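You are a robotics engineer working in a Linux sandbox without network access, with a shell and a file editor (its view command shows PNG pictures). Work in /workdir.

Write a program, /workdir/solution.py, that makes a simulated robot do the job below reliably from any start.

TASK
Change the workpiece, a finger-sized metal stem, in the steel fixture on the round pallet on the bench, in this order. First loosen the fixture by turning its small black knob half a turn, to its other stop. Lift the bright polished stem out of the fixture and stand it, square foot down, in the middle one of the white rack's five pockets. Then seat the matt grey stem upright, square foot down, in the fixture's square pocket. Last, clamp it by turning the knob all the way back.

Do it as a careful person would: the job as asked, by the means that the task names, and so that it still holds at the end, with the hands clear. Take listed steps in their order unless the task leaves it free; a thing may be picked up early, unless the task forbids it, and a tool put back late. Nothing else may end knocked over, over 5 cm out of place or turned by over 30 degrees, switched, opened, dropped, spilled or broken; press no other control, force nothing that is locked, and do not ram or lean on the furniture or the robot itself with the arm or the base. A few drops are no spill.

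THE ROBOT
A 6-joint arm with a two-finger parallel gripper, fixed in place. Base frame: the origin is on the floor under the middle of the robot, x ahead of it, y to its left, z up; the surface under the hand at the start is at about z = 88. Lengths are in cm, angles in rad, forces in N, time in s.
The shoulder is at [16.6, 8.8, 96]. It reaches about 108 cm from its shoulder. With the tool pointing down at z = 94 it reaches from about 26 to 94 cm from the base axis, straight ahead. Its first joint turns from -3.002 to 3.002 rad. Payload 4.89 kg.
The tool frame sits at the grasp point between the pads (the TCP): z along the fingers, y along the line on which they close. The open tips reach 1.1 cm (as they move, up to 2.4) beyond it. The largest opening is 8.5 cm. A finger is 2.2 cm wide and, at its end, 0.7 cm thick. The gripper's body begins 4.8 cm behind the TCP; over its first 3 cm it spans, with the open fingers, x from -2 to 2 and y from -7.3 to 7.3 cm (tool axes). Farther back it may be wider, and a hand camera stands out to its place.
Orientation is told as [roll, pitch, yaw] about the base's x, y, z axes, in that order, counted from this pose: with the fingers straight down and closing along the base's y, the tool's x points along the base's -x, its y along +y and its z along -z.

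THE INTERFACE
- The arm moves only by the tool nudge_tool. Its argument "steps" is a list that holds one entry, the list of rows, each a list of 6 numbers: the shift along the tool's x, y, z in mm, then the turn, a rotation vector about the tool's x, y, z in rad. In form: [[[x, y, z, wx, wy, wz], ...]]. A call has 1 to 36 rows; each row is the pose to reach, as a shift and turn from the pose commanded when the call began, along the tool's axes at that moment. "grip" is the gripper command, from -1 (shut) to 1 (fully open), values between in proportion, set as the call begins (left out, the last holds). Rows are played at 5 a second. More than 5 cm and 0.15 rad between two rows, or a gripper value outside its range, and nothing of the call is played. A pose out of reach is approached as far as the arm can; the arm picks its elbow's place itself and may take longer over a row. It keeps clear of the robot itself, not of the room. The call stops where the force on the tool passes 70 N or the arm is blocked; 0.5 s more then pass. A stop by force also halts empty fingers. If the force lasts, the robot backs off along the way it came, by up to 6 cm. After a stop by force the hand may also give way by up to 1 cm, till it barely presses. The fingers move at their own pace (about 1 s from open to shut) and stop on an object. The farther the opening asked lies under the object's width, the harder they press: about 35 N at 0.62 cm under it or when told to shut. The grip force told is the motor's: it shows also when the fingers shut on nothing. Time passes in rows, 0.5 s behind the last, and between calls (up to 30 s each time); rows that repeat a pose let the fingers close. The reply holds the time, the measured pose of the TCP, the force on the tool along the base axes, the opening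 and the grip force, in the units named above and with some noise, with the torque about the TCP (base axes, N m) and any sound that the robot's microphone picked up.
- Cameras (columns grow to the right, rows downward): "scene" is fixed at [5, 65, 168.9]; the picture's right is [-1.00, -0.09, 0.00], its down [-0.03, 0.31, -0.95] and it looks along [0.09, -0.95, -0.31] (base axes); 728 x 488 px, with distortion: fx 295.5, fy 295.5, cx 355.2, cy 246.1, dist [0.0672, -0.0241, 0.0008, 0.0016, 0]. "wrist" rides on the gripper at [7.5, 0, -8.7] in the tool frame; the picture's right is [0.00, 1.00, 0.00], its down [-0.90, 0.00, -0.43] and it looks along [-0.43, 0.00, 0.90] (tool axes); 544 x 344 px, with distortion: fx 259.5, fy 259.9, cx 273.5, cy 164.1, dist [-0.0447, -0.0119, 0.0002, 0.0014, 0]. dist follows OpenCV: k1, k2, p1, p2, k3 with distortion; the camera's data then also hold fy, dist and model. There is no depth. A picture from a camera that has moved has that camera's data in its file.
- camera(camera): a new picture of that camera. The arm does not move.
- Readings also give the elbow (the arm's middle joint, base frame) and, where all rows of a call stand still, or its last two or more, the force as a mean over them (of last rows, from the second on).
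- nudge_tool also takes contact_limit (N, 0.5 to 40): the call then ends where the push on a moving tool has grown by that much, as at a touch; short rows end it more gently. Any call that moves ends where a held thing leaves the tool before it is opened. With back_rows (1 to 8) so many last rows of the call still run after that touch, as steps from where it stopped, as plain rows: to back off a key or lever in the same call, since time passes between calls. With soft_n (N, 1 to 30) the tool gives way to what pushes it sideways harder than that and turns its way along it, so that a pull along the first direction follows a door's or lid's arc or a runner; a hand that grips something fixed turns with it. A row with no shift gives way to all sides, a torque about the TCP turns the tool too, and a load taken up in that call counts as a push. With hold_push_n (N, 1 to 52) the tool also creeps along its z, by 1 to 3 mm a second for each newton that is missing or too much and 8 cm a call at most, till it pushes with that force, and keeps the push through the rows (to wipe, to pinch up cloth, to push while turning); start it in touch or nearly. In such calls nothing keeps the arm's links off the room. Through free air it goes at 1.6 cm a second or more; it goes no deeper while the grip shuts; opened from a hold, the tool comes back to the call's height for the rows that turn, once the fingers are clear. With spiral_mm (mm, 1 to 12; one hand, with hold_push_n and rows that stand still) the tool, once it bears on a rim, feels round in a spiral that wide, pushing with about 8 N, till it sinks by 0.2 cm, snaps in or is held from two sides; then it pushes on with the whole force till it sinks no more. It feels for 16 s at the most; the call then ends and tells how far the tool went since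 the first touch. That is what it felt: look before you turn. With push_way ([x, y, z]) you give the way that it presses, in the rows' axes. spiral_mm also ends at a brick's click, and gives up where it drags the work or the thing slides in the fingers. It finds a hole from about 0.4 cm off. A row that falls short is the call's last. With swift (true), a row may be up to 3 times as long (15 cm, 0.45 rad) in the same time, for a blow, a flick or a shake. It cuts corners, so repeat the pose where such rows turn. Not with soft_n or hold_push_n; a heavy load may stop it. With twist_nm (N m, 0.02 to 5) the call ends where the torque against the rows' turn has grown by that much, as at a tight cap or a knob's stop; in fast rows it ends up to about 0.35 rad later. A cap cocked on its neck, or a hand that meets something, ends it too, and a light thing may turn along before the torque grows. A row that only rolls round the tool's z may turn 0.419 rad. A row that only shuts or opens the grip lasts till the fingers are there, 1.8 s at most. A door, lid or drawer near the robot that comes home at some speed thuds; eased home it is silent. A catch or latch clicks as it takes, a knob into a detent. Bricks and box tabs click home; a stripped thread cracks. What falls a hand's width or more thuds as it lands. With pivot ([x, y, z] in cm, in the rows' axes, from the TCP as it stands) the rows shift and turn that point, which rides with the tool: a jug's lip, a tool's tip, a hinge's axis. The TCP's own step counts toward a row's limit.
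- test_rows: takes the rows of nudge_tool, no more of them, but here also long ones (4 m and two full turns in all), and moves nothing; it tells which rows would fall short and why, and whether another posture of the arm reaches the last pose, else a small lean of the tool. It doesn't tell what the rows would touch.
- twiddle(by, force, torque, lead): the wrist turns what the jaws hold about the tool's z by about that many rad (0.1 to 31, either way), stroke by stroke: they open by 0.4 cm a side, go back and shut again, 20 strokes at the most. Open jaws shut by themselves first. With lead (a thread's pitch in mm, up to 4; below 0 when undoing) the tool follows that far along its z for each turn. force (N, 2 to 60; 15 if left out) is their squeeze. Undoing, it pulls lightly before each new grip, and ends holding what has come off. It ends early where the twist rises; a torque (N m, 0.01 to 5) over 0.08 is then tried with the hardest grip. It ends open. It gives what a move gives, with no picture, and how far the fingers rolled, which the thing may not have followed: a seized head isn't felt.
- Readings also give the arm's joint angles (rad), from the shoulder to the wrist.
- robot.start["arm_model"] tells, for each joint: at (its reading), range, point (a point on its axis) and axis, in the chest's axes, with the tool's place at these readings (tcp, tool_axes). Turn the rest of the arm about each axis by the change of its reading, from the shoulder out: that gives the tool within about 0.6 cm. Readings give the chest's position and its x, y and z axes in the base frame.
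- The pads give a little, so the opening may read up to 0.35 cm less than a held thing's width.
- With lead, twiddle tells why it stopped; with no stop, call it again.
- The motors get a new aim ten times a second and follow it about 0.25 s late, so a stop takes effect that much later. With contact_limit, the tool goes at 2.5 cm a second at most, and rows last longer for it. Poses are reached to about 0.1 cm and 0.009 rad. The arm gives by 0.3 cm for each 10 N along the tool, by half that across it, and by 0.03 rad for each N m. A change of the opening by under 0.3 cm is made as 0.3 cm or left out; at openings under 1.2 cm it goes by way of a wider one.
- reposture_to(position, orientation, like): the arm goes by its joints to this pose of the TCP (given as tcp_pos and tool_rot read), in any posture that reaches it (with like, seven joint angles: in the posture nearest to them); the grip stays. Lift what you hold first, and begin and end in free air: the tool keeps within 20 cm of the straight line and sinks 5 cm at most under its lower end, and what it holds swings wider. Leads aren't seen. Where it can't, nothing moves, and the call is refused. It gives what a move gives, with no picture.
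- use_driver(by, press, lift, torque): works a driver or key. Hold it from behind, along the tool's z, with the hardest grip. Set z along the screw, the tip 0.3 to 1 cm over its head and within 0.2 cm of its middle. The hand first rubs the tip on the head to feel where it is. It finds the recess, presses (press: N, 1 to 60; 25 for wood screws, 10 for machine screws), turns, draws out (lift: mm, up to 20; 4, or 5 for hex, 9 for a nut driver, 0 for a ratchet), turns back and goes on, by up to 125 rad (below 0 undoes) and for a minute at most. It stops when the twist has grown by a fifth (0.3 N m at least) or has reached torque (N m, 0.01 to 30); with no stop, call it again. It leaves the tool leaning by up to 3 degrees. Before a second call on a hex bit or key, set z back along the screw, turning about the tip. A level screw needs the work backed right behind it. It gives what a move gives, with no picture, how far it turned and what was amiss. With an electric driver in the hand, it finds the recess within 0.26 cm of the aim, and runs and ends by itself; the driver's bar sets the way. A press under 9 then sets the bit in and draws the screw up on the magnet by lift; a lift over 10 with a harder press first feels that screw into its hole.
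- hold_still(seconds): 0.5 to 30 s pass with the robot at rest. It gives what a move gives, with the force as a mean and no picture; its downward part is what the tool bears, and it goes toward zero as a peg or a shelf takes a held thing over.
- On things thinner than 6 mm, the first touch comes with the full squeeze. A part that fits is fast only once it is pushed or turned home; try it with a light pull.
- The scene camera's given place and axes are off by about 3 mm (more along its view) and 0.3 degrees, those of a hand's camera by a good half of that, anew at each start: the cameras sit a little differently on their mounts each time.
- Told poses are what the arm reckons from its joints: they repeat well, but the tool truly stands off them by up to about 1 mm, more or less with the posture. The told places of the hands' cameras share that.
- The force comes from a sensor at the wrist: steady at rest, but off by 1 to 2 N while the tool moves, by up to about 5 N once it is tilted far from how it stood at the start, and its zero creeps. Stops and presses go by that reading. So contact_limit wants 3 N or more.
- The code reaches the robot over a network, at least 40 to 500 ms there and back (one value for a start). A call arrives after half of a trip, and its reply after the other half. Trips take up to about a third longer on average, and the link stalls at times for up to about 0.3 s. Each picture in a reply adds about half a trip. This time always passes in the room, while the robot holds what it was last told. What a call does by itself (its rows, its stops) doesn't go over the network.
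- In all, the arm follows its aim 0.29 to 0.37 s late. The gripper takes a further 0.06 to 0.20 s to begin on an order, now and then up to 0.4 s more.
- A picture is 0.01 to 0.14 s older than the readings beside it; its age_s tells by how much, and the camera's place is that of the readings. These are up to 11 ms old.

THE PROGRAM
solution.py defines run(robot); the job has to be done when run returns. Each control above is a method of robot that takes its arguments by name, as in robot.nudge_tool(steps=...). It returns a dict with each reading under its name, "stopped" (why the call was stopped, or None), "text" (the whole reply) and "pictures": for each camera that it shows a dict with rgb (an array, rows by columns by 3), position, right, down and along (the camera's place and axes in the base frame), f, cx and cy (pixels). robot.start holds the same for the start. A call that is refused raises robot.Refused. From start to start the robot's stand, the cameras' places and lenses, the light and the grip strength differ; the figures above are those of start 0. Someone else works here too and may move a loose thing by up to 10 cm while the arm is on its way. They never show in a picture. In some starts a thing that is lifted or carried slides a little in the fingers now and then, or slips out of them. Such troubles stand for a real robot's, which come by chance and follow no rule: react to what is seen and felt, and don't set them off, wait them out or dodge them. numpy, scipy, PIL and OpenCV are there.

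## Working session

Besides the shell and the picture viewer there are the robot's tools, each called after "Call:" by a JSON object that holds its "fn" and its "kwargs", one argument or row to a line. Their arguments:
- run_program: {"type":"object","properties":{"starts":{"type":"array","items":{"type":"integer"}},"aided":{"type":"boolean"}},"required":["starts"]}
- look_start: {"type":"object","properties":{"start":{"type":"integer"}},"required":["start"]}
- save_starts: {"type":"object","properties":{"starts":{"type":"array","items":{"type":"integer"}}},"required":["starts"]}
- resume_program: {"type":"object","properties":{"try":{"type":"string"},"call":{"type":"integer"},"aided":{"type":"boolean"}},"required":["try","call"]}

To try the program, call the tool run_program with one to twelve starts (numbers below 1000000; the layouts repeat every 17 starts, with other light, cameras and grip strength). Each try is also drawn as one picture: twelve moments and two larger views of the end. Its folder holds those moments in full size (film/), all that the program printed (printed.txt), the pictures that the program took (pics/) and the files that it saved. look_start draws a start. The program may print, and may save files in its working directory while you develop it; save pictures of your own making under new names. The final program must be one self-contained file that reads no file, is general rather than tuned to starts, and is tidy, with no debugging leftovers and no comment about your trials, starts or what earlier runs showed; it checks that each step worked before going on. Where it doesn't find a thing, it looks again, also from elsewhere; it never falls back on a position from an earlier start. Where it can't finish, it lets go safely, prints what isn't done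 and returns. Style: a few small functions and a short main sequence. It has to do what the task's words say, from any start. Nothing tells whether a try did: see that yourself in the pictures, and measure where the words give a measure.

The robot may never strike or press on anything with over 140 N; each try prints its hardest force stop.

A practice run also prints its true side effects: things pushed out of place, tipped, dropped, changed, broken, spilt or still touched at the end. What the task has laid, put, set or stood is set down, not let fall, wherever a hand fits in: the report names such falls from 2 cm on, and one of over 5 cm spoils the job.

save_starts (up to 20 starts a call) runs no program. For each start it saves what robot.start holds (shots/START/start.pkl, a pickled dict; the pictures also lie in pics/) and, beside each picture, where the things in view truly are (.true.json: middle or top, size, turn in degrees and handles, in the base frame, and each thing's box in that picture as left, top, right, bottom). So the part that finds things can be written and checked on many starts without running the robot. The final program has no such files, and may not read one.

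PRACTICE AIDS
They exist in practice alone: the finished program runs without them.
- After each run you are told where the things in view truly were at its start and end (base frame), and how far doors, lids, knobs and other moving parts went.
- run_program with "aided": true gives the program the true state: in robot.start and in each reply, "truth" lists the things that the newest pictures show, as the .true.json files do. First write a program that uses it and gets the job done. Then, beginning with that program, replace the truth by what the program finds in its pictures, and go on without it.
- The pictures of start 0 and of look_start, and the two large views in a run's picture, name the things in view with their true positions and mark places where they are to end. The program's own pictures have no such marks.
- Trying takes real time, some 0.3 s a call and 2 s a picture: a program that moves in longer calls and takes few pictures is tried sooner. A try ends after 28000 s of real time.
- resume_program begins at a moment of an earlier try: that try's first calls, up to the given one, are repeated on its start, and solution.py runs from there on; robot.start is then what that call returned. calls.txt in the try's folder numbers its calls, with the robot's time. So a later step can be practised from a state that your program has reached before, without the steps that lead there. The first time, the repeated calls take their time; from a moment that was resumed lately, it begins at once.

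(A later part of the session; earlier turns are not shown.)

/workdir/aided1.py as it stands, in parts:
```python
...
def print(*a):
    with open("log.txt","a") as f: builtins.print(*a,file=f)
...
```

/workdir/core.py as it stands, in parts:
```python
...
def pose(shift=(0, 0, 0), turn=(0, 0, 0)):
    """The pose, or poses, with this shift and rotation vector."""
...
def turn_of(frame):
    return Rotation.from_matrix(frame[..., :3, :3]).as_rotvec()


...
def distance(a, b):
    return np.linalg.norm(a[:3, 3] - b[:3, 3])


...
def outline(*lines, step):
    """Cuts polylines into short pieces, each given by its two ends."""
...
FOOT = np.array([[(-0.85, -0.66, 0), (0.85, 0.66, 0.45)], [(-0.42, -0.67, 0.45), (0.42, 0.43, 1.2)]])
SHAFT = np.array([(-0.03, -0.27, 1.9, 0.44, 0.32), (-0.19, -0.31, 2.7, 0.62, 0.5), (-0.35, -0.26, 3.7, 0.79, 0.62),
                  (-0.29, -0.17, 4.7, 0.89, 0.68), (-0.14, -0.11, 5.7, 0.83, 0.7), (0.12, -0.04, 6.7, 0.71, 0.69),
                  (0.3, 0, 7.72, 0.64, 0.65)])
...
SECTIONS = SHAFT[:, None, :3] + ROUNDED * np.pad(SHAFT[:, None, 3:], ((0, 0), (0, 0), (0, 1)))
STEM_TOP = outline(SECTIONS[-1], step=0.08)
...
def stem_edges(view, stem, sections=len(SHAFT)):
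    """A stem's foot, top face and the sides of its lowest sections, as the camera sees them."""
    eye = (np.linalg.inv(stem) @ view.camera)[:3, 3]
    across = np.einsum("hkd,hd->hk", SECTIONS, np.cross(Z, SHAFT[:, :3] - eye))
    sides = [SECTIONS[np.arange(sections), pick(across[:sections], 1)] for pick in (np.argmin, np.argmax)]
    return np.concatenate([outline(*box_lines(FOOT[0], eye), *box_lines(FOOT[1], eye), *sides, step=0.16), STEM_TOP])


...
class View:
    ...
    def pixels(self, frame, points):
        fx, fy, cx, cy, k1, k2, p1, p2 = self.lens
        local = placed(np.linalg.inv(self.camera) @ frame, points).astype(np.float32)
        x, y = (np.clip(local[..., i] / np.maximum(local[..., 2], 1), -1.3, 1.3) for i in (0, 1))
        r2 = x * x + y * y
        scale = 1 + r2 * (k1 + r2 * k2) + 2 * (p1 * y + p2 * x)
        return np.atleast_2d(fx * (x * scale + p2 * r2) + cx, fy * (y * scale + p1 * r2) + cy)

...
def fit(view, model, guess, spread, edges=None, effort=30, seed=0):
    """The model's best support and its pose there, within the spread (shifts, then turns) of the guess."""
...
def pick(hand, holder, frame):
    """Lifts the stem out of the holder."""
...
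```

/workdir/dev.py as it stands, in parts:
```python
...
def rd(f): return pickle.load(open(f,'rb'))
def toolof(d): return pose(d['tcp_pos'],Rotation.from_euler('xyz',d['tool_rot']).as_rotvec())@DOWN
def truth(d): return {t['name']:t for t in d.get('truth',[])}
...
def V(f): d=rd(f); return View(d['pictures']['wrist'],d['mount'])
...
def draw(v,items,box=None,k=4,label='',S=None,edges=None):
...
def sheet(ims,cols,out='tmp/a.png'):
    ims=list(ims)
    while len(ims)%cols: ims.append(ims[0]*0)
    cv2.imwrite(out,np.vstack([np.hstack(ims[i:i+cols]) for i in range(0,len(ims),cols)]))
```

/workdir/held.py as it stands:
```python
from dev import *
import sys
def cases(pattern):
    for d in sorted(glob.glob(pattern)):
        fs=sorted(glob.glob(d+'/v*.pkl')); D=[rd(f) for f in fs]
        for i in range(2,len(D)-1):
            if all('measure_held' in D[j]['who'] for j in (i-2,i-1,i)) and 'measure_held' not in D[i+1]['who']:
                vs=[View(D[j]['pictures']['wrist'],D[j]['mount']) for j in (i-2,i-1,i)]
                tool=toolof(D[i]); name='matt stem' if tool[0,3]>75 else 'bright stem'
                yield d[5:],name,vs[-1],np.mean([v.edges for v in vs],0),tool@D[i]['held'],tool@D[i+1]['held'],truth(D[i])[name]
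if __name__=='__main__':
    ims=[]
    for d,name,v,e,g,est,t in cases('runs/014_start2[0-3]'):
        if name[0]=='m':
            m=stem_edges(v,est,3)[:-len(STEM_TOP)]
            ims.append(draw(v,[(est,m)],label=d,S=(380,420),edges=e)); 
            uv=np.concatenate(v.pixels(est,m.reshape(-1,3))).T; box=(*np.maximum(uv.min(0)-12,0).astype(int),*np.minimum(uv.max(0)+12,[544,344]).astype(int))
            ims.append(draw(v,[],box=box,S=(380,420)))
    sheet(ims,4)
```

View /workdir/tmp/a.png

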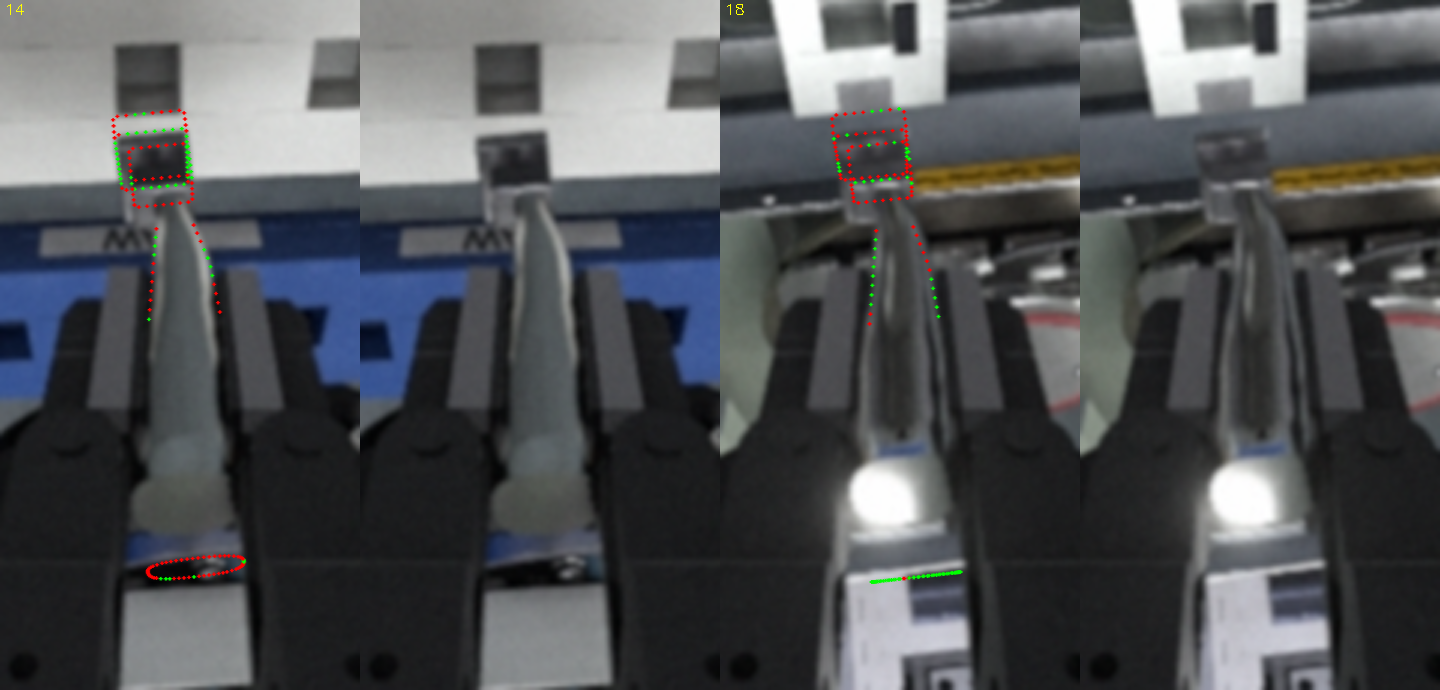

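```bash
cd /workdir && cat held2.py | head -40; cat > collect.py <<'EOF'
from dev import *
# gathers every in-hand measurement: pictures, tool pose, the pose at grasp, the program's result and the truth if any
out=[]
for d in sorted(glob.glob('runs/01[3-9]_*')+glob.glob('runs/02*_*')):
    fs=sorted(glob.glob(d+'/v*.pkl'))
    if not fs: continue
    D=[rd(f) for f in fs]; taken=None
    for i in range(len(D)):
        if D[i]['held'] is None: taken=None
        elif taken is None: taken=D[i]['held']
        if i>=2 and all('measure_held' in D[j]['who'] for j in (i-2,i-1,i)) and (i+1==len(D) or 'measure_held' not in D[i+1]['who']):
            out.append(dict(run=d[5:],n=i+1,files=fs[i-2:i+1],tool=toolof(D[i]),taken=taken,got=D[i+1]['held'] if i+1<len(D) else None,truth=truth(D[i])))
pickle.dump(out,open('tmp/meas.pkl','wb')); print(len(out))
for o in out:
    if o['got'] is None: continue
    ch=np.linalg.inv(o['taken'])@o['got']; v=np.r_[ch[:3,3],np.degrees(turn_of(ch))]
    if np.linalg.norm(v[:3])>0.65 or abs(v[4])>6.5: print(o['run'],o['n'],v,[ (k,t['centre'],t.get('tilt')) for k,t in o['truth'].items() if 'stem' in k])
EOF
python collect.py
```

```text
from held import *
import core
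C=list(cases('runs/01[34]_*'))
def yaw(T): T=T@facing(T); return np.degrees(np.arctan2(T[1,0]-T[0,1],T[0,0]+T[1,1]))
def eye(v,T): return (np.linalg.inv(T)@v.camera)[:3,3]
def foot(v,T,boxes=(0,1)): return outline(*[l for b in boxes for l in box_lines(FOOT[b],eye(v,T))],step=0.16)
def report(label,f):
    out={'m':[],'b':[]}
    for d,name,v,e,g,est,t in C:
        T=f(v,e,est); ty=(t['yaw']+180)%180-90
        c=placed(T,[(-0.10,-0.055,3.86)])[0]
        out[name[0]].append([yaw(T)-ty,*(c-t['centre']),np.degrees(np.arccos(T[2,2]))-t['tilt']])
    for k in out: print(label,k,len(out[k]),'mean',np.mean(out[k],0),'sd',np.std(out[k],0),'max',np.abs(out[k]).max(0))
if __name__=='__main__':
    report('now',lambda v,e,T:T)
    sp=(0.3,0.15,0.4,0.03,0.06,0.08)
    report('foot+top',lambda v,e,T:fit(v,np.concatenate([foot(v,T),STEM_TOP]),T,sp,e)[1])
    report('foot yaw',lambda v,e,T:fit(v,foot(v,T),T,(0.05,0.05,0,0,0,0.08),e)[1])
    report('low yaw',lambda v,e,T:fit(v,foot(v,T,(0,)),T,(0.05,0.05,0,0,0,0.08),e)[1])
    report('up yaw',lambda v,e,T:fit(v,foot(v,T,(1,)),T,(0.05,0.05,0,0,0,0.08),e)[1])
155
013_start14 42 [ 0.21  0.01 -0.86  1.07 -1.4   1.12] [('bright stem', [58.6, 5.1, 92.6], 0), ('matt stem', [88.0, 6.5, 109.7], 2)]
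013_start15 23 [ 0.55  0.08 -1.02  1.36 -5.27  5.33] [('bright stem', [58.5, 5.0, 92.6], 0), ('matt stem', [88.0, 6.4, 109.6], 5)]
014_start25 23 [ 0.24  0.02 -0.82  1.24 -0.1   3.08] [('bright stem', [58.5, 5.1, 92.6], 0), ('matt stem', [88.1, 6.5, 109.7], 1)]
014_start25 37 [ 0.26  0.03 -0.76  1.23  1.79  3.38] [('bright stem', [58.5, 5.1, 92.6], 0), ('matt stem', [88.1, 6.6, 110.6], 2)]
016_start106 20 [ 0.21  0.11 -0.78  0.98 -2.21  2.95] []
016_start107 14 [ -0.25  -0.01  -0.9    0.02 -12.03   3.97] []
016_start107 19 [ -0.22   0.03  -0.71   0.34 -24.81   4.99] []
016_start107 24 [ -0.72  -0.03  -0.25   0.95 -22.47   5.79] []
016_start107 29 [ -1.33  -0.11  -1.19   1.12 -24.75   6.63] []
016_start107 34 [ -1.6   -0.13  -2.53   2.15 -28.58   5.72] []
016_start107 41 [ -1.15  -0.24  -4.15  -0.58 -33.74   2.86] []
016_start107 46 [ -1.88  -0.3   -4.74  -2.25 -34.47   4.86] []
016_start107 53 [ -2.77  -0.4   -5.35  -2.18 -34.05   1.79] []
018_start25 14 [ 0.59  0.07 -0.89  1.39 -3.81  1.97] []
019_start4504 28 [-0.19  0.09 -0.02  1.04  7.05  3.85] []
021_start25 14 [  0.59   0.11   0.18   1.86 -13.33   2.67] []
021_start25 18 [  0.81   0.14   0.2    2.01 -22.98   2.9 ] []
```

```bash
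cd /workdir && cat > marg.py <<'EOF'
from dev import *
import sys,time
from multiprocessing import Pool
cv2.setNumThreads(1)
M=rd('tmp/meas.pkl')
def load(o):
    vs=[V(f) for f in o['files']]; return vs[-1],np.array([v.edges for v in vs])
def pseudo(o):
    v,E=load(o); e=E.mean(0); T0=o['tool']@o['taken']
    fits=[fit(v,stem_edges(v,g,3),g,(0.35,0.25,0.4,0.05,0.11,0.13),e,20) for g in [T0@pose((-0.27*z*np.sign(T0[0,0])*-1*0+x,0,-z)) for z,x in ((0,0),(0.5,0.2),(0.5,-0.2),(1,0.3),(1,-0.3),(1.5,0.4),(1.5,-0.4))]]
    s,T=max(fits,key=lambda f:f[0]); return s,T
if __name__=='__main__':
    t=time.time()
    with Pool(2) as p: R=p.map(pseudo,M)
    for o,(s,T) in zip(M,R):
        o['true']=T; o['s']=s
        ch=np.linalg.inv(o['tool']@o['taken'])@T; v=np.r_[ch[:3,3],np.degrees(turn_of(ch))]
        if o['got'] is None or distance(o['tool']@o['got'],T)>0.3 or s<0.3 or np.linalg.norm(v[:3])>0.65: print(o['run'],o['n'],round(s,2),v,'' if o['got'] is None else round(distance(o['tool']@o['got'],T),2))
    pickle.dump(M,open('tmp/meas2.pkl','wb')); print(time.time()-t)
EOF
OMP_NUM_THREADS=1 python marg.py
```

```text
013_start14 20 0.46 [-0.17  0.12  0.09  0.76  6.18  2.17] 0.48
013_start14 42 0.36 [ 0.16  0.03 -0.84  1.26 -1.37  3.12] 0.06
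013_start15 23 0.35 [ 0.51  0.08 -1.    1.37 -5.2   4.82] 0.04
014_start25 23 0.35 [ 0.17  0.04 -0.75  1.47 -0.47  5.44] 0.1
014_start25 37 0.39 [ 0.18  0.06 -0.69  1.61  1.46  5.17] 0.11
016_start106 13 0.39 [ 0.22  0.08 -0.77  0.72 -2.45  2.3 ] 0.27
016_start106 20 0.4 [ 0.19  0.12 -0.8   1.01 -2.32  1.96] 0.03
016_start106 29 0.3 [-0.25  0.04  0.14 -0.45  2.65  4.41] 0.31
016_start107 14 0.37 [-0.43 -0.   -0.37  0.13  1.06  3.71] 0.56
016_start107 19 0.31 [-0.44  0.03 -0.32  0.48  2.3   4.85] 0.45
016_start107 24 0.35 [-0.16  0.05 -0.06  0.8   6.3   4.01] 0.6
016_start107 29 0.3 [ 0.02  0.03  0.06 -0.33  5.62  5.4 ] 1.84
016_start107 34 0.31 [ 0.03  0.01  0.04 -0.75  4.1   3.13] 3.05
016_start107 41 0.34 [-0.47 -0.05 -0.67 -1.37  4.42  4.  ] 3.56
016_start107 46 0.34 [-0.4  -0.06 -0.58 -0.91  4.59  3.1 ] 4.42
016_start107 53 0.34 [-0.34 -0.06 -0.5  -0.89  4.66  2.86] 5.43
018_start25 14 0.41 [ 0.59  0.07 -0.88  1.35 -3.83  2.12] 0.01
020_start12312 47 0.31 [-0.36  0.14 -0.24  0.86  4.52  1.66] 0.45
020_start12312 51 0.32 [-0.34  0.16 -0.25  0.87  4.35  1.47] 0.46
020_start12312 55 0.31 [-0.33  0.14 -0.27  0.9   4.47  2.07] 0.45
020_start12312 59 0.32 [-0.09  0.07  0.08  1.15  6.3   0.92] 
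020_start3403 17 0.46 [ 0.33  0.15 -0.49  1.49 -5.08  2.84] 0.61
020_start3403 21 0.48 [ 0.22  0.14 -0.46  1.47 -3.41  2.48] 0.52
020_start3403 25 0.45 [-0.11  0.15 -0.45  1.56 -0.31  2.85] 0.48
020_start3403 29 0.45 [-0.08  0.16 -0.45  1.63 -0.32  3.27] 0.48
020_start3403 33 0.46 [-0.15  0.14 -0.46  1.57 -0.28  3.01] 0.5
021_start25 14 0.33 [-0.04  0.05  0.15  0.54  2.42  4.52] 0.64
021_start25 18 0.32 [-0.06  0.09  0.05  0.97  6.29  3.54] 0.89
93.36399817466736
```

```bash
cd /workdir && cat > ov2.py <<'EOF'
from marg import *
M=rd('tmp/meas2.pkl'); ims=[]
for key in sys.argv[1:]:
    r,n=key.split(':'); o=[o for o in M if o['run']==r and o['n']==int(n)][0]
    v,E=load(o); box=(230,115,320,300); S=(240,490)
    T=o['true']; ims.append(draw(v,[(T,stem_edges(v,T,3))],box=box,S=S,label=key,edges=E.mean(0)))
    for e in (E.mean(0),np.median(E,0)):
        m=np.linalg.norm(e,axis=2)[2*box[1]:2*box[3],2*box[0]:2*box[2]]
        ims.append(cv2.cvtColor(cv2.resize((m*300).clip(0,255).astype('uint8'),S),cv2.COLOR_GRAY2BGR))
sheet(ims,6)
EOF
python ov2.py 016_start107:14 021_start25:14 021_start25:18 020_start3403:17
```

```text
(no output)
```

View /workdir/tmp/a.png

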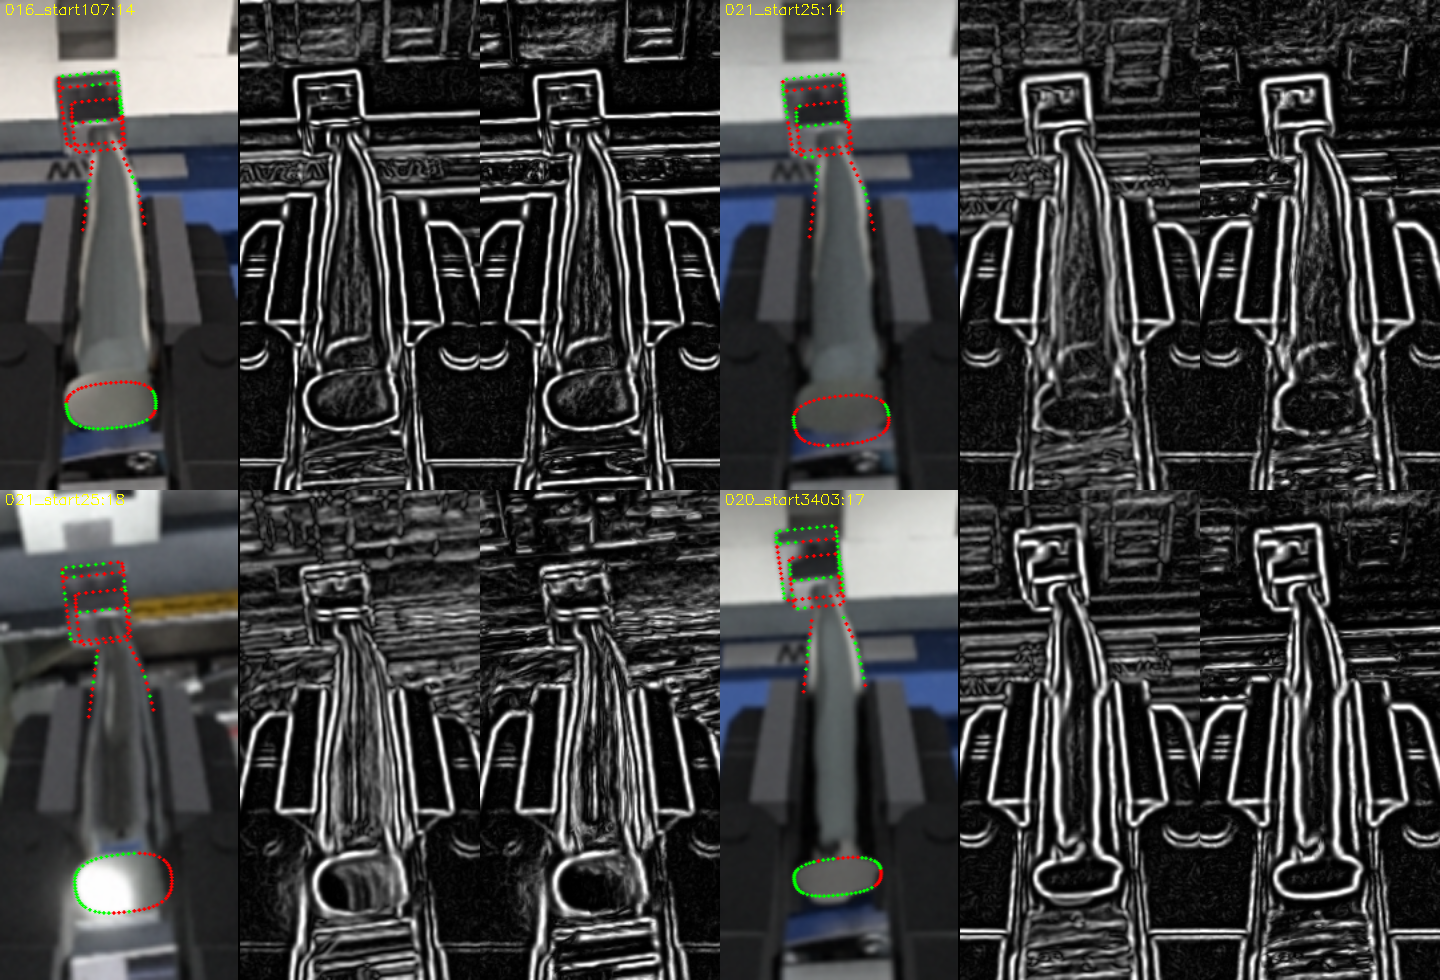

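```bash
cd /workdir && cat > wide.py <<'EOF'
from marg import *
M=rd('tmp/meas2.pkl')
def one(key):
    r,n=key.split(':'); o=[o for o in M if o['run']==r and o['n']==int(n)][0]
    v,E=load(o); e=np.median(E,0); T0=o['tool']@o['taken']; fits=[]
    for p in (-0.6,-0.4,-0.2,0,0.2,0.4,0.6):
      for z in (0.5,-0.7,-1.9):
        g=o['tool']@pose(turn=p*Y)@o['taken']@pose(z*Z)
        s,T=fit(v,stem_edges(v,g,3),g,(1.2,0.35,0.8,0.08,0.13,0.25),e,30)
        fits.append((s,T))
    fits.sort(key=lambda f:-f[0]); txt=[key]
    for s,T in fits[:4]:
        ch=np.linalg.inv(o['tool'])@T@np.linalg.inv(o['taken']); txt.append(f"  {s:.2f} in tool frame: shift at TCP {ch[:3,3]} turn {np.degrees(turn_of(ch))}")
    T=fits[0][1]
    return "\n".join(txt),draw(v,[(T,stem_edges(v,T,3))],box=(230,115,320,300),S=(240,490),label=key,edges=e)
if __name__=='__main__':
    with Pool(2) as p: R=p.map(one,sys.argv[1:])
    for t,_ in R: print(t)
    sheet([i for _,i in R],6)
EOF
OMP_NUM_THREADS=1 python wide.py 016_start107:14 016_start107:24 021_start25:14 021_start25:18 020_start3403:17 021_start12312:14
```

```text
multiprocessing.pool.RemoteTraceback: 
"""
Traceback (most recent call last):
  File "/workdir/wide.py", line 4, in one
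    r,n=key.split(':'); o=[o for o in M if o['run']==r and o['n']==int(n)][0]
                          ~~~~~~~~~~~~~~~~~~~~~~~~~~~~~~~~~~~~~~~~~~~~~~~~^^^
IndexError: list index out of range
"""

The above exception was the direct cause of the following exception:

Traceback (most recent call last):
  File "/workdir/wide.py", line 17, in <module>
    with Pool(2) as p: R=p.map(one,sys.argv[1:])
                         ~~~~~^^^^^^^^^^^^^^^^^^
IndexError: list index out of range
```

View /workdir/tmp/a.png

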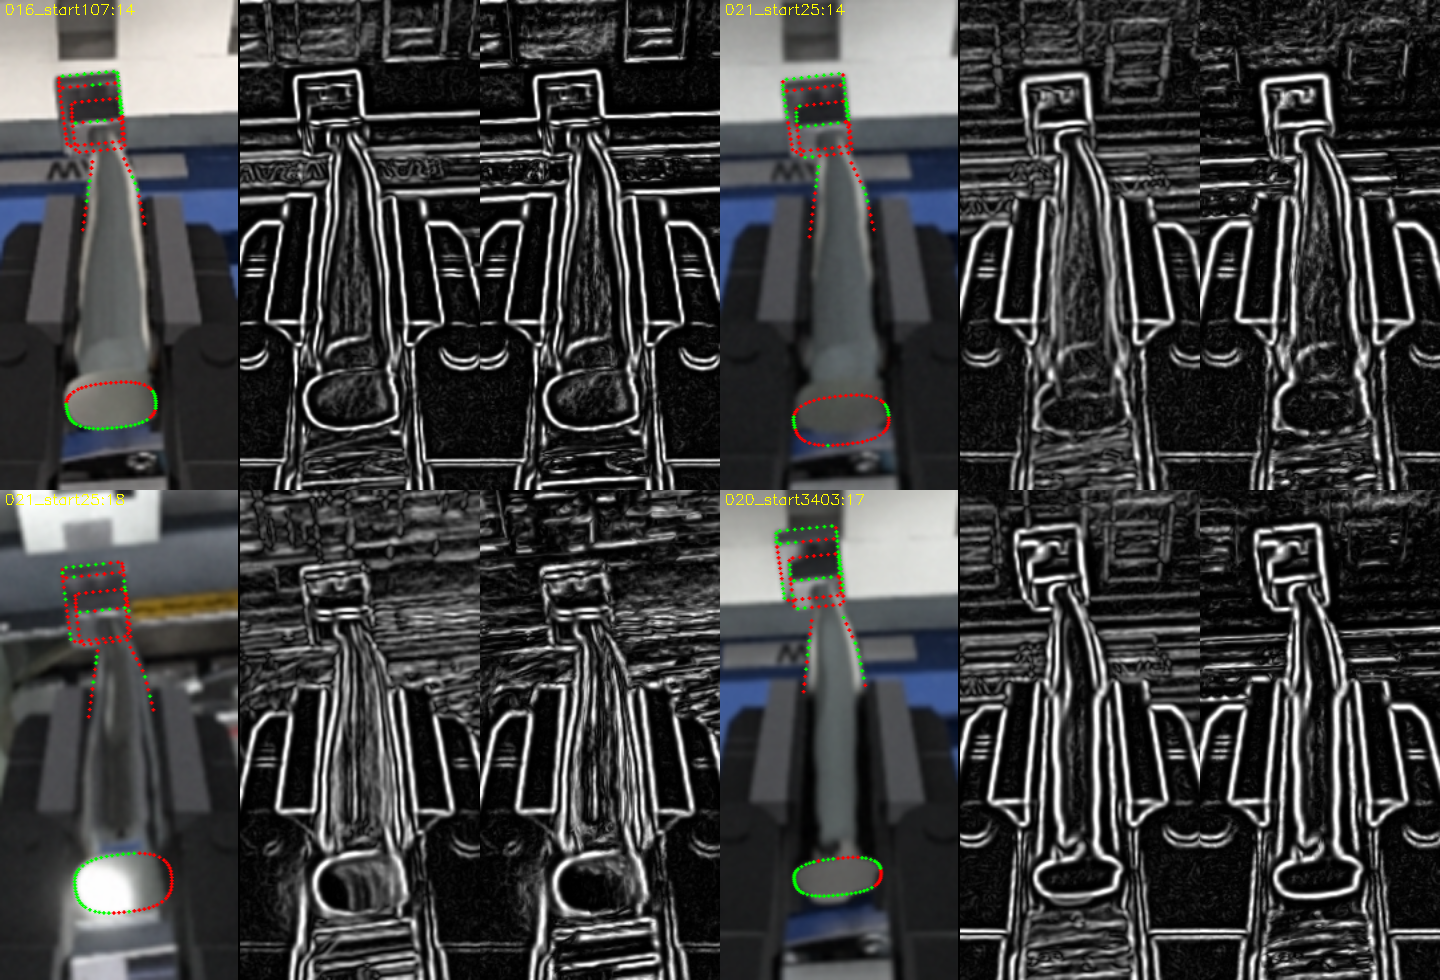

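```bash
cd /workdir && python -c "
from dev import *
print([(o['run'],o['n']) for o in rd('tmp/meas2.pkl') if o['run'].startswith('021')])"; sed -i 's/and o\[.n.\]==int(n)\]\[0\]/and o["n"]>=int(n)][0]/' wide.py; OMP_NUM_THREADS=1 python wide.py 016_start107:14 016_start107:24 021_start25:14 021_start25:18 020_start3403:17 021_start12312:1
```

```text
[('021_start12312', 13), ('021_start12312', 17), ('021_start25', 14), ('021_start25', 18), ('021_start3403', 14), ('021_start3403', 18)]
016_start107:14
  0.48 in tool frame: shift at TCP [-0.91 -0.07  0.13] turn [-1.19 22.85 -2.64]
  0.41 in tool frame: shift at TCP [ 0.45  0.02 -0.22] turn [-0.18 -6.02 -4.05]
  0.41 in tool frame: shift at TCP [ 0.44  0.02 -0.21] turn [-0.15 -6.02 -3.88]
  0.40 in tool frame: shift at TCP [ 0.44  0.02 -0.21] turn [-0.19 -5.98 -4.06]
016_start107:24
  0.41 in tool frame: shift at TCP [ 0.64  0.02 -0.2 ] turn [-0.31 -7.   -5.26]
  0.41 in tool frame: shift at TCP [ 0.65  0.02 -0.21] turn [-0.3  -7.04 -5.35]
  0.39 in tool frame: shift at TCP [ 0.56  0.02 -0.1 ] turn [-0.21 -6.71 -4.47]
  0.35 in tool frame: shift at TCP [ 0.66 -0.09 -0.25] turn [-1.84 -6.94 -6.51]
021_start25:14
  0.37 in tool frame: shift at TCP [-1.1   0.    0.05] turn [ 0.01 21.29 -1.79]
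  0.36 in tool frame: shift at TCP [ 0.43  0.02 -0.26] turn [ 0.11 -5.54 -3.57]
  0.36 in tool frame: shift at TCP [ 0.39  0.02 -0.22] turn [ 0.15 -5.36 -3.27]
  0.35 in tool frame: shift at TCP [-0.92  0.16 -0.07] turn [ 1.65 18.99 -2.49]
021_start25:18
  0.37 in tool frame: shift at TCP [-0.73 -0.06 -0.08] turn [ -2.05 -28.55   6.39]
  0.37 in tool frame: shift at TCP [-0.68 -0.06 -0.13] turn [ -2.01 -28.73   5.92]
  0.36 in tool frame: shift at TCP [-1.05  0.05  0.44] turn [ -2.41 -26.15  -4.41]
  0.35 in tool frame: shift at TCP [-0.44 -0.05  0.66] turn [ 2.42 25.62 -3.48]
020_start3403:17
  0.50 in tool frame: shift at TCP [-0.02  0.01  0.55] turn [ 0.31  5.3  -4.14]
  0.49 in tool frame: shift at TCP [-0.03 -0.01  0.56] turn [ 0.91  5.19 -2.62]
  0.42 in tool frame: shift at TCP [0.21 0.01 0.28] turn [ 1.37  3.15 -1.89]
  0.38 in tool frame: shift at TCP [-0.36  0.06 -0.59] turn [-0.42 22.55 -5.58]
021_start12312:1
  0.45 in tool frame: shift at TCP [ 0.07  0.04 -0.11] turn [-0.19 -0.15 -1.63]
  0.44 in tool frame: shift at TCP [ 0.05  0.04 -0.09] turn [-0.15  0.01 -1.4 ]
  0.36 in tool frame: shift at TCP [ 0.75 -0.02 -0.91] turn [-0.83 -5.16 -1.02]
  0.35 in tool frame: shift at TCP [-0.73  0.04  0.7 ] turn [-1.15 12.2  -3.38]
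```

View /workdir/tmp/a.png

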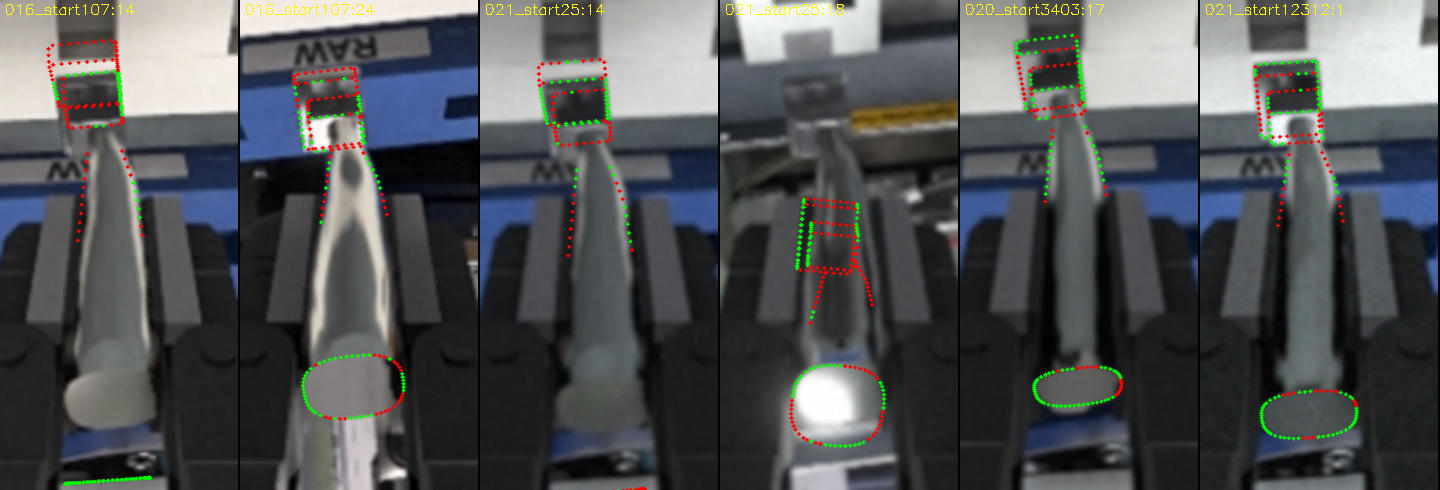

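```bash
cd /workdir && cat > gt.py <<'EOF'
from marg import *
M=rd('tmp/meas2.pkl')
def one(o):
    v,E=load(o); e=np.median(E,0); fits=[]
    for p in (-0.09,0,0.09):
      for z in (0.1,-0.5,-1.0):
        g=o['tool']@pose(turn=p*Y)@o['taken']@pose(z*Z)
        fits.append(fit(v,stem_edges(v,g,3),g,(0.7,0.3,0.45,0.06,0.06,0.15),e,25))
    return max(fits,key=lambda f:f[0])
if __name__=='__main__':
    with Pool(2) as p: R=p.map(one,M)
    ims=[]
    for o,(s,T) in zip(M,R):
        o['true'],o['s']=T,s
        ch=np.linalg.inv(o['tool'])@T@np.linalg.inv(o['taken'])
        if np.linalg.norm(ch[:3,3])>0.35 or s<0.3:
            print(o['run'],o['n'],round(s,2),ch[:3,3],np.degrees(turn_of(ch)))
    pickle.dump(M,open('tmp/meas2.pkl','wb'))
EOF
OMP_NUM_THREADS=1 python gt.py
```

```text
013_start14 20 0.48 [ 0.41 -0.04 -0.18] [ 0.03 -5.96 -2.91]
013_start14 27 0.49 [ 0.36 -0.05 -0.2 ] [-0.1  -5.79 -3.17]
013_start14 33 0.47 [ 0.4  -0.01 -0.21] [-0.01 -5.76 -3.23]
013_start14 42 0.37 [ 0.18 -0.05  0.84] [-1.78 -1.54 -2.14]
013_start15 23 0.38 [ 0.29 -0.03  0.97] [-2.37 -5.67 -3.77]
013_start19 14 0.49 [0.03 0.05 0.49] [ 0.32  3.1  -1.89]
014_start25 23 0.36 [ 0.03 -0.07  0.81] [-2.9  -0.62 -5.18]
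014_start25 37 0.4 [-0.16 -0.05  0.77] [-2.77  1.14 -4.3 ]
014_start28 19 0.46 [ 0.3   0.05 -0.18] [ 0.15 -5.43 -3.59]
014_start28 38 0.37 [-0.35 -0.06  0.16] [-2.25  4.38 -5.16]
015_start21 9 0.48 [-0.34 -0.    0.15] [-1.97  1.52 -4.98]
015_start22 9 0.47 [-0.37  0.01  0.24] [-3.62  5.07 -6.96]
015_start28 9 0.47 [-0.36  0.05  0.  ] [-1.72  5.34 -3.35]
016_start106 13 0.41 [ 0.48 -0.1   0.42] [-0.9  -0.06 -3.28]
016_start106 20 0.4 [ 0.18 -0.06  0.78] [ 0.49  2.43 -1.96]
016_start106 29 0.32 [-0.49 -0.04  0.29] [-2.32  6.01 -4.67]
016_start107 14 0.41 [ 0.43  0.02 -0.2 ] [-0.17 -5.92 -3.96]
016_start107 19 0.34 [ 0.36  0.03 -0.12] [-0.38 -5.69 -5.14]
016_start107 24 0.41 [ 0.63  0.02 -0.18] [-0.29 -6.93 -5.19]
016_start107 29 0.35 [ 0.83  0.03 -0.2 ] [-0.14 -8.24 -5.32]
016_start107 34 0.32 [0.71 0.01 0.09] [ 0.07 -8.43 -2.63]
016_start107 41 0.34 [ 0.16 -0.14  0.64] [-2.44 -4.21 -3.95]
016_start107 46 0.34 [ 0.22 -0.08  0.56] [-1.74 -4.5  -3.13]
016_start107 53 0.34 [ 0.26 -0.07  0.46] [-1.66 -4.43 -2.88]
018_start102 23 0.34 [-0.44 -0.    0.28] [-1.95  4.56 -3.62]
018_start25 14 0.43 [0.42 0.01 0.85] [ 0.76  4.07 -2.22]
019_start10110 27 0.34 [-0.35  0.01  0.09] [-1.97  4.44 -3.24]
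019_start3403 14 0.5 [ 0.39 -0.05 -0.16] [-0.09 -3.99 -3.22]
019_start3403 23 0.34 [-0.31 -0.05  0.28] [-1.68  3.74 -3.88]
019_start4504 28 0.33 [-0.49  0.    0.18] [-2.2   6.64 -4.02]
020_start12312 16 0.46 [ 0.48  0.02 -0.32] [ 0.33 -5.48 -2.99]
020_start12312 20 0.46 [ 0.47  0.04 -0.3 ] [ 0.26 -5.4  -2.91]
020_start12312 24 0.46 [ 0.46  0.02 -0.32] [ 0.35 -5.55 -2.74]
020_start12312 28 0.46 [ 0.49  0.03 -0.31] [ 0.28 -5.52 -2.88]
020_start12312 32 0.46 [ 0.49 -0.02 -0.32] [ 0.22 -5.53 -3.19]
020_start12312 36 0.36 [ 0.43  0.02 -0.26] [ 0.15 -5.08 -3.14]
020_start12312 47 0.35 [ 0.54 -0.02 -0.28] [ 0.84 -6.85 -0.83]
020_start12312 51 0.35 [ 0.57 -0.04 -0.32] [ 0.77 -6.8  -0.88]
020_start12312 55 0.34 [ 0.59 -0.01 -0.29] [ 0.77 -6.79 -0.91]
020_start12312 59 0.34 [ 0.59  0.04 -0.27] [ 0.81 -6.72 -0.74]
020_start3403 17 0.5 [-0.01  0.    0.54] [ 0.42  5.19 -3.65]
020_start3403 21 0.51 [0.02 0.02 0.49] [-0.01  3.83 -5.18]
020_start3403 25 0.48 [ 0.01 -0.01  0.44] [ 0.71  0.36 -3.7 ]
020_start3403 29 0.48 [ 0.04 -0.01  0.44] [ 0.75  0.37 -3.58]
020_start3403 33 0.48 [-0.02 -0.    0.47] [ 0.69  0.37 -3.56]
020_start3403 37 0.38 [0.01 0.   0.5 ] [ 0.74  0.48 -3.49]
021_start25 14 0.36 [ 0.41  0.02 -0.25] [ 0.11 -5.49 -3.38]
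021_start25 18 0.31 [ 0.63 -0.   -0.25] [-0.01 -6.47 -4.08]
```

```bash
cd /workdir && cat > marg2.py <<'EOF'
from marg import *
import core
M=rd('tmp/meas2.pkl')
M=[o for o in M if not (o['run']=='016_start107' and o['n']>30)]
KEY=np.array([(-0.85,-0.66,0),(0.85,0.66,0),(0.3,0,7.72)])
def parts(v,T):
    eye=(np.linalg.inv(T)@v.camera)[:3,3]
    across=np.einsum("hkd,hd->hk",SECTIONS,np.cross(Z,SHAFT[:,:3]-eye))
    sides=[SECTIONS[np.arange(7),pick(across,1)] for pick in (np.argmin,np.argmax)]
    def lines(c,sil):
        f=np.array([eye<c[0],eye>c[1]])
        for b,d in ((0,1),(1,2),(2,0)):
            for i,j in np.ndindex(2,2):
                if (f[i,b]!=f[j,d]) if sil else (f[i,b] and f[j,d]):
                    l=c.copy(); l[:,[b,d]]=c[i,b],c[j,d]; yield l
    o=lambda ls,step=0.16: outline(*ls,step=step)
    return dict(ls=o(lines(FOOT[0],1)),li=o(lines(FOOT[0],0)),us=o(lines(FOOT[1],1)),ui=o(lines(FOOT[1],0)),s3=o([s[:3] for s in sides]),s7=o([s[2:] for s in sides]),top=STEM_TOP,top2=STEM_TOP[::2])
class Masked:
    def __init__(s,v,T): s.v=v; s.uv=np.array(v.pixels(T,KEY))
    def support(s,frames,model,edges):
        d=np.linalg.norm(np.array(s.v.pixels(frames,KEY))-s.uv,axis=0)
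        return s.v.support(frames,model,edges)*((d[:,:2].mean(1)>3)|(d[:,2]>5))
def one(a):
    o,(names,comb,spread,dz)=a
    v,E=load(o); e=dict(mean=lambda:E.mean(0),med=lambda:np.median(E,0))[comb]()
    g=o['tool']@o['taken']@pose(dz*Z); P=parts(v,g); m=np.concatenate([P[k] for k in names.split()])
    t=max(fit(v,m,o['true'],(0.15,0.1,0.15,0.02,0.03,0.06),e,10,s)[0] for s in range(1))
    F=[fit(Masked(v,o['true']),m,g,spread,e,30,s) for s in range(3)]
    f,T=max(F,key=lambda x:x[0]); ch=np.linalg.inv(o['tool'])@T@np.linalg.inv(o['taken'])
    return t,f,np.r_[ch[:3,3],np.degrees(turn_of(ch))[1]]
if __name__=='__main__':
    S=[o for i,o in enumerate(M) if i%3==0 or np.linalg.norm((np.linalg.inv(o['tool'])@o['true']@np.linalg.inv(o['taken']))[:3,3])>0.35]
    W=(1.3,0.35,1.8,0.08,0.3,0.25); N=(1.0,0.35,1.4,0.08,0.18,0.2)
    for var in eval(sys.argv[1]):
        t0=time.time()
        with Pool(2) as p: R=p.map(one,[(o,var) for o in S])
        r=np.array([f/t for t,f,_ in R]); k=np.argsort(-r)[:3]
        print(var[0],var[1],var[2][4],'n',len(r),'ratio med %.2f p90 %.2f'%(np.median(r),np.percentile(r,90)),'>0.97:',(r>0.97).sum(),'min true %.2f'%min(t for t,_,_ in R),'%ds'%(time.time()-t0))
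        for i in k: print('      ',S[i]['run'],S[i]['n'],'%.2f'%r[i],R[i][2])
EOF
OMP_NUM_THREADS=1 python marg2.py "[('ls li us ui s3 top','mean',W,-0.7),('ls li us ui s3 top','med',W,-0.7),('ls li us ui s3 top','med',N,-0.7),('ls ls li us ui s3 top','med',N,-0.7),('ls li us ui s3 s7 top','med',N,-0.7)]"
```

```text
ls li us ui s3 top mean 0.3 n 82 ratio med 0.84 p90 0.91 >0.97: 2 min true 0.30 59s
       021_start25 18 0.98 [ -0.36   0.01   0.49 -11.58]
       021_start25 14 0.98 [-0.86  0.09  0.11 16.52]
       021_start3403 18 0.97 [-1.    0.06  2.28  8.54]
ls li us ui s3 top med 0.3 n 82 ratio med 0.83 p90 0.92 >0.97: 1 min true 0.33 67s
       021_start25 18 0.99 [ -0.35  -0.01   0.47 -11.69]
       018_start25 14 0.95 [ 0.48 -0.12  0.74  4.07]
       016_start109 16 0.95 [-0.53 -0.06 -0.37 14.51]
ls li us ui s3 top med 0.18 n 82 ratio med 0.82 p90 0.90 >0.97: 0 min true 0.33 54s
       018_start25 14 0.95 [ 0.49 -0.12  0.74  4.02]
       016_start106 29 0.94 [-0.09  0.09 -0.12  2.64]
       019_start10110 22 0.93 [ 0.03  0.1  -0.16  0.46]
ls ls li us ui s3 top med 0.18 n 82 ratio med 0.86 p90 0.94 >0.97: 3 min true 0.32 54s
       016_start106 29 0.98 [-0.08  0.09 -0.12  2.59]
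       020_start12312 47 0.98 [ 1.05 -0.09 -0.96 -9.43]
       018_start25 14 0.98 [ 0.51 -0.12  0.71  3.83]
ls li us ui s3 s7 top med 0.18 n 82 ratio med 0.94 p90 1.04 >0.97: 29 min true 0.28 57s
       021_start3403 18 1.12 [ 1.37  0.07  0.11 -7.9 ]
       021_start25 14 1.10 [-0.16 -0.1   1.94 -9.21]
       019_start4504 28 1.06 [-0.28 -0.1  -0.4   6.58]
```

```bash
cd /workdir && OMP_NUM_THREADS=1 python marg2.py "[('ls li us ui top','med',N,-0.7),('ls li us ui s3 top top2','med',N,-0.7),('ls li us ui s3 top2','med',N,-0.7),('ls li us s3 top','med',N,-0.7),('ls li us ui s3 top','mean',N,-0.7),('ls li li us ui ui s3 top top2','med',N,-0.7)]"
```

```text
ls li us ui top med 0.18 n 82 ratio med 0.84 p90 0.92 >0.97: 2 min true 0.31 43s
       014_start28 38 0.99 [ 0.08 -0.1  -0.19  5.35]
       016_start106 29 0.98 [ 0.66  0.01 -0.88 -3.34]
       019_start4504 28 0.97 [-0.12  0.01 -0.11  7.55]
ls li us ui s3 top top2 med 0.18 n 82 ratio med 0.85 p90 0.92 >0.97: 0 min true 0.33 52s
       021_start25 18 0.96 [-0.3  -0.07  0.5  -9.97]
       013_start14 33 0.95 [-0.31  0.02  0.56  0.51]
       016_start107 19 0.95 [-0.29 -0.02  0.39 -8.42]
ls li us ui s3 top2 med 0.18 n 82 ratio med 0.89 p90 0.96 >0.97: 8 min true 0.31 43s
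       018_start25 14 1.01 [ 0.53 -0.11  0.69  3.71]
       019_start4504 28 1.01 [-0.45 -0.11 -0.24  8.4 ]
       016_start106 29 1.00 [-0.52 -0.14 -0.08  8.21]
ls li us s3 top med 0.18 n 82 ratio med 0.86 p90 0.93 >0.97: 2 min true 0.32 50s
       016_start107 19 0.98 [-0.17 -0.02  0.32 -7.04]
       021_start25 14 0.98 [-0.34  0.08 -0.11  8.52]
       021_start25 18 0.96 [ -0.27  -0.08   0.46 -10.22]
ls li us ui s3 top mean 0.18 n 82 ratio med 0.83 p90 0.90 >0.97: 0 min true 0.30 45s
       019_start10110 22 0.97 [-0.04  0.1  -0.08  1.02]
       021_start25 14 0.96 [ 0.19  0.   -0.21 -2.19]
       016_start106 29 0.96 [-0.1   0.09 -0.11  2.7 ]
ls li li us ui ui s3 top top2 med 0.18 n 82 ratio med 0.84 p90 0.90 >0.97: 0 min true 0.34 54s
       021_start25 18 0.94 [-0.26  0.01  0.46 -9.95]
       016_start106 13 0.92 [ 0.54  0.01  0.36 -0.72]
       014_start25 23 0.92 [-0.56 -0.02  1.52  4.75]
```

```bash
cd /workdir && cat > hit.py <<'EOF'
from marg2 import *
def one2(a):
    o,(lean,drops,sx,sz,eff)=a
    v,E=load(o); e=np.median(E,0)
    G=[o['tool']@pose(turn=t*Y)@o['taken']@pose(-d*Z) for t in (-lean,0,lean) for d in drops]
    F=[fit(v,stem_edges(v,g,3),g,(sx,0.3,sz,0.06,0.75*lean,0.15),e,eff) for g in G]
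    def err(T):
        d=np.linalg.norm(np.array(v.pixels(T,KEY))-np.array(v.pixels(o['true'],KEY)),axis=0)[0]; return max(d[:2].mean()/3,d[2]/5)
    s,T=max(F,key=lambda x:x[0])
    return err(T),sum(err(t)<1 for _,t in F),s,o['s'],distance(T,o['true'])
if __name__=='__main__':
    for var in eval(sys.argv[1]):
        t0=time.time()
        with Pool(2) as p: R=np.array(p.map(one2,[(o,var) for o in M]))
        print(var,'n',len(R),'wrong',(R[:,0]>1).sum(),'hits',np.bincount(R[:,1].astype(int)),'dist p50/p95/max',np.percentile(R[:,4],[50,95,100]),'%ds'%(time.time()-t0))
        for i in np.nonzero((R[:,0]>1)|(R[:,4]>0.3))[0]: print('    ',M[i]['run'],M[i]['n'],R[i])
EOF
OMP_NUM_THREADS=1 python hit.py "[(0.1,(0,0.6,1.2,1.8),0.8,0.6,30),(0.2,(0,0.6,1.2,1.8),0.8,0.6,30)]"
```

```text
(0.1, (0, 0.6, 1.2, 1.8), 0.8, 0.6, 30) n 151 wrong 1 hits [ 0  0  0 10 40 65 26  4  6] dist p50/p95/max [0.01 0.04 0.81] 191s
     016_start106 29 [0.42 3.   0.32 0.32 0.31]
     016_start107 19 [2.29 4.   0.32 0.34 0.81]
     020_start12312 55 [0.42 5.   0.32 0.34 0.51]
     020_start12312 59 [0.39 3.   0.32 0.34 0.48]
(0.2, (0, 0.6, 1.2, 1.8), 0.8, 0.6, 30) n 151 wrong 1 hits [ 0  0 16 70 45 16  3  1] dist p50/p95/max [0.01 0.02 1.87] 191s
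     016_start107 19 [6.11 3.   0.33 0.34 1.87]
```

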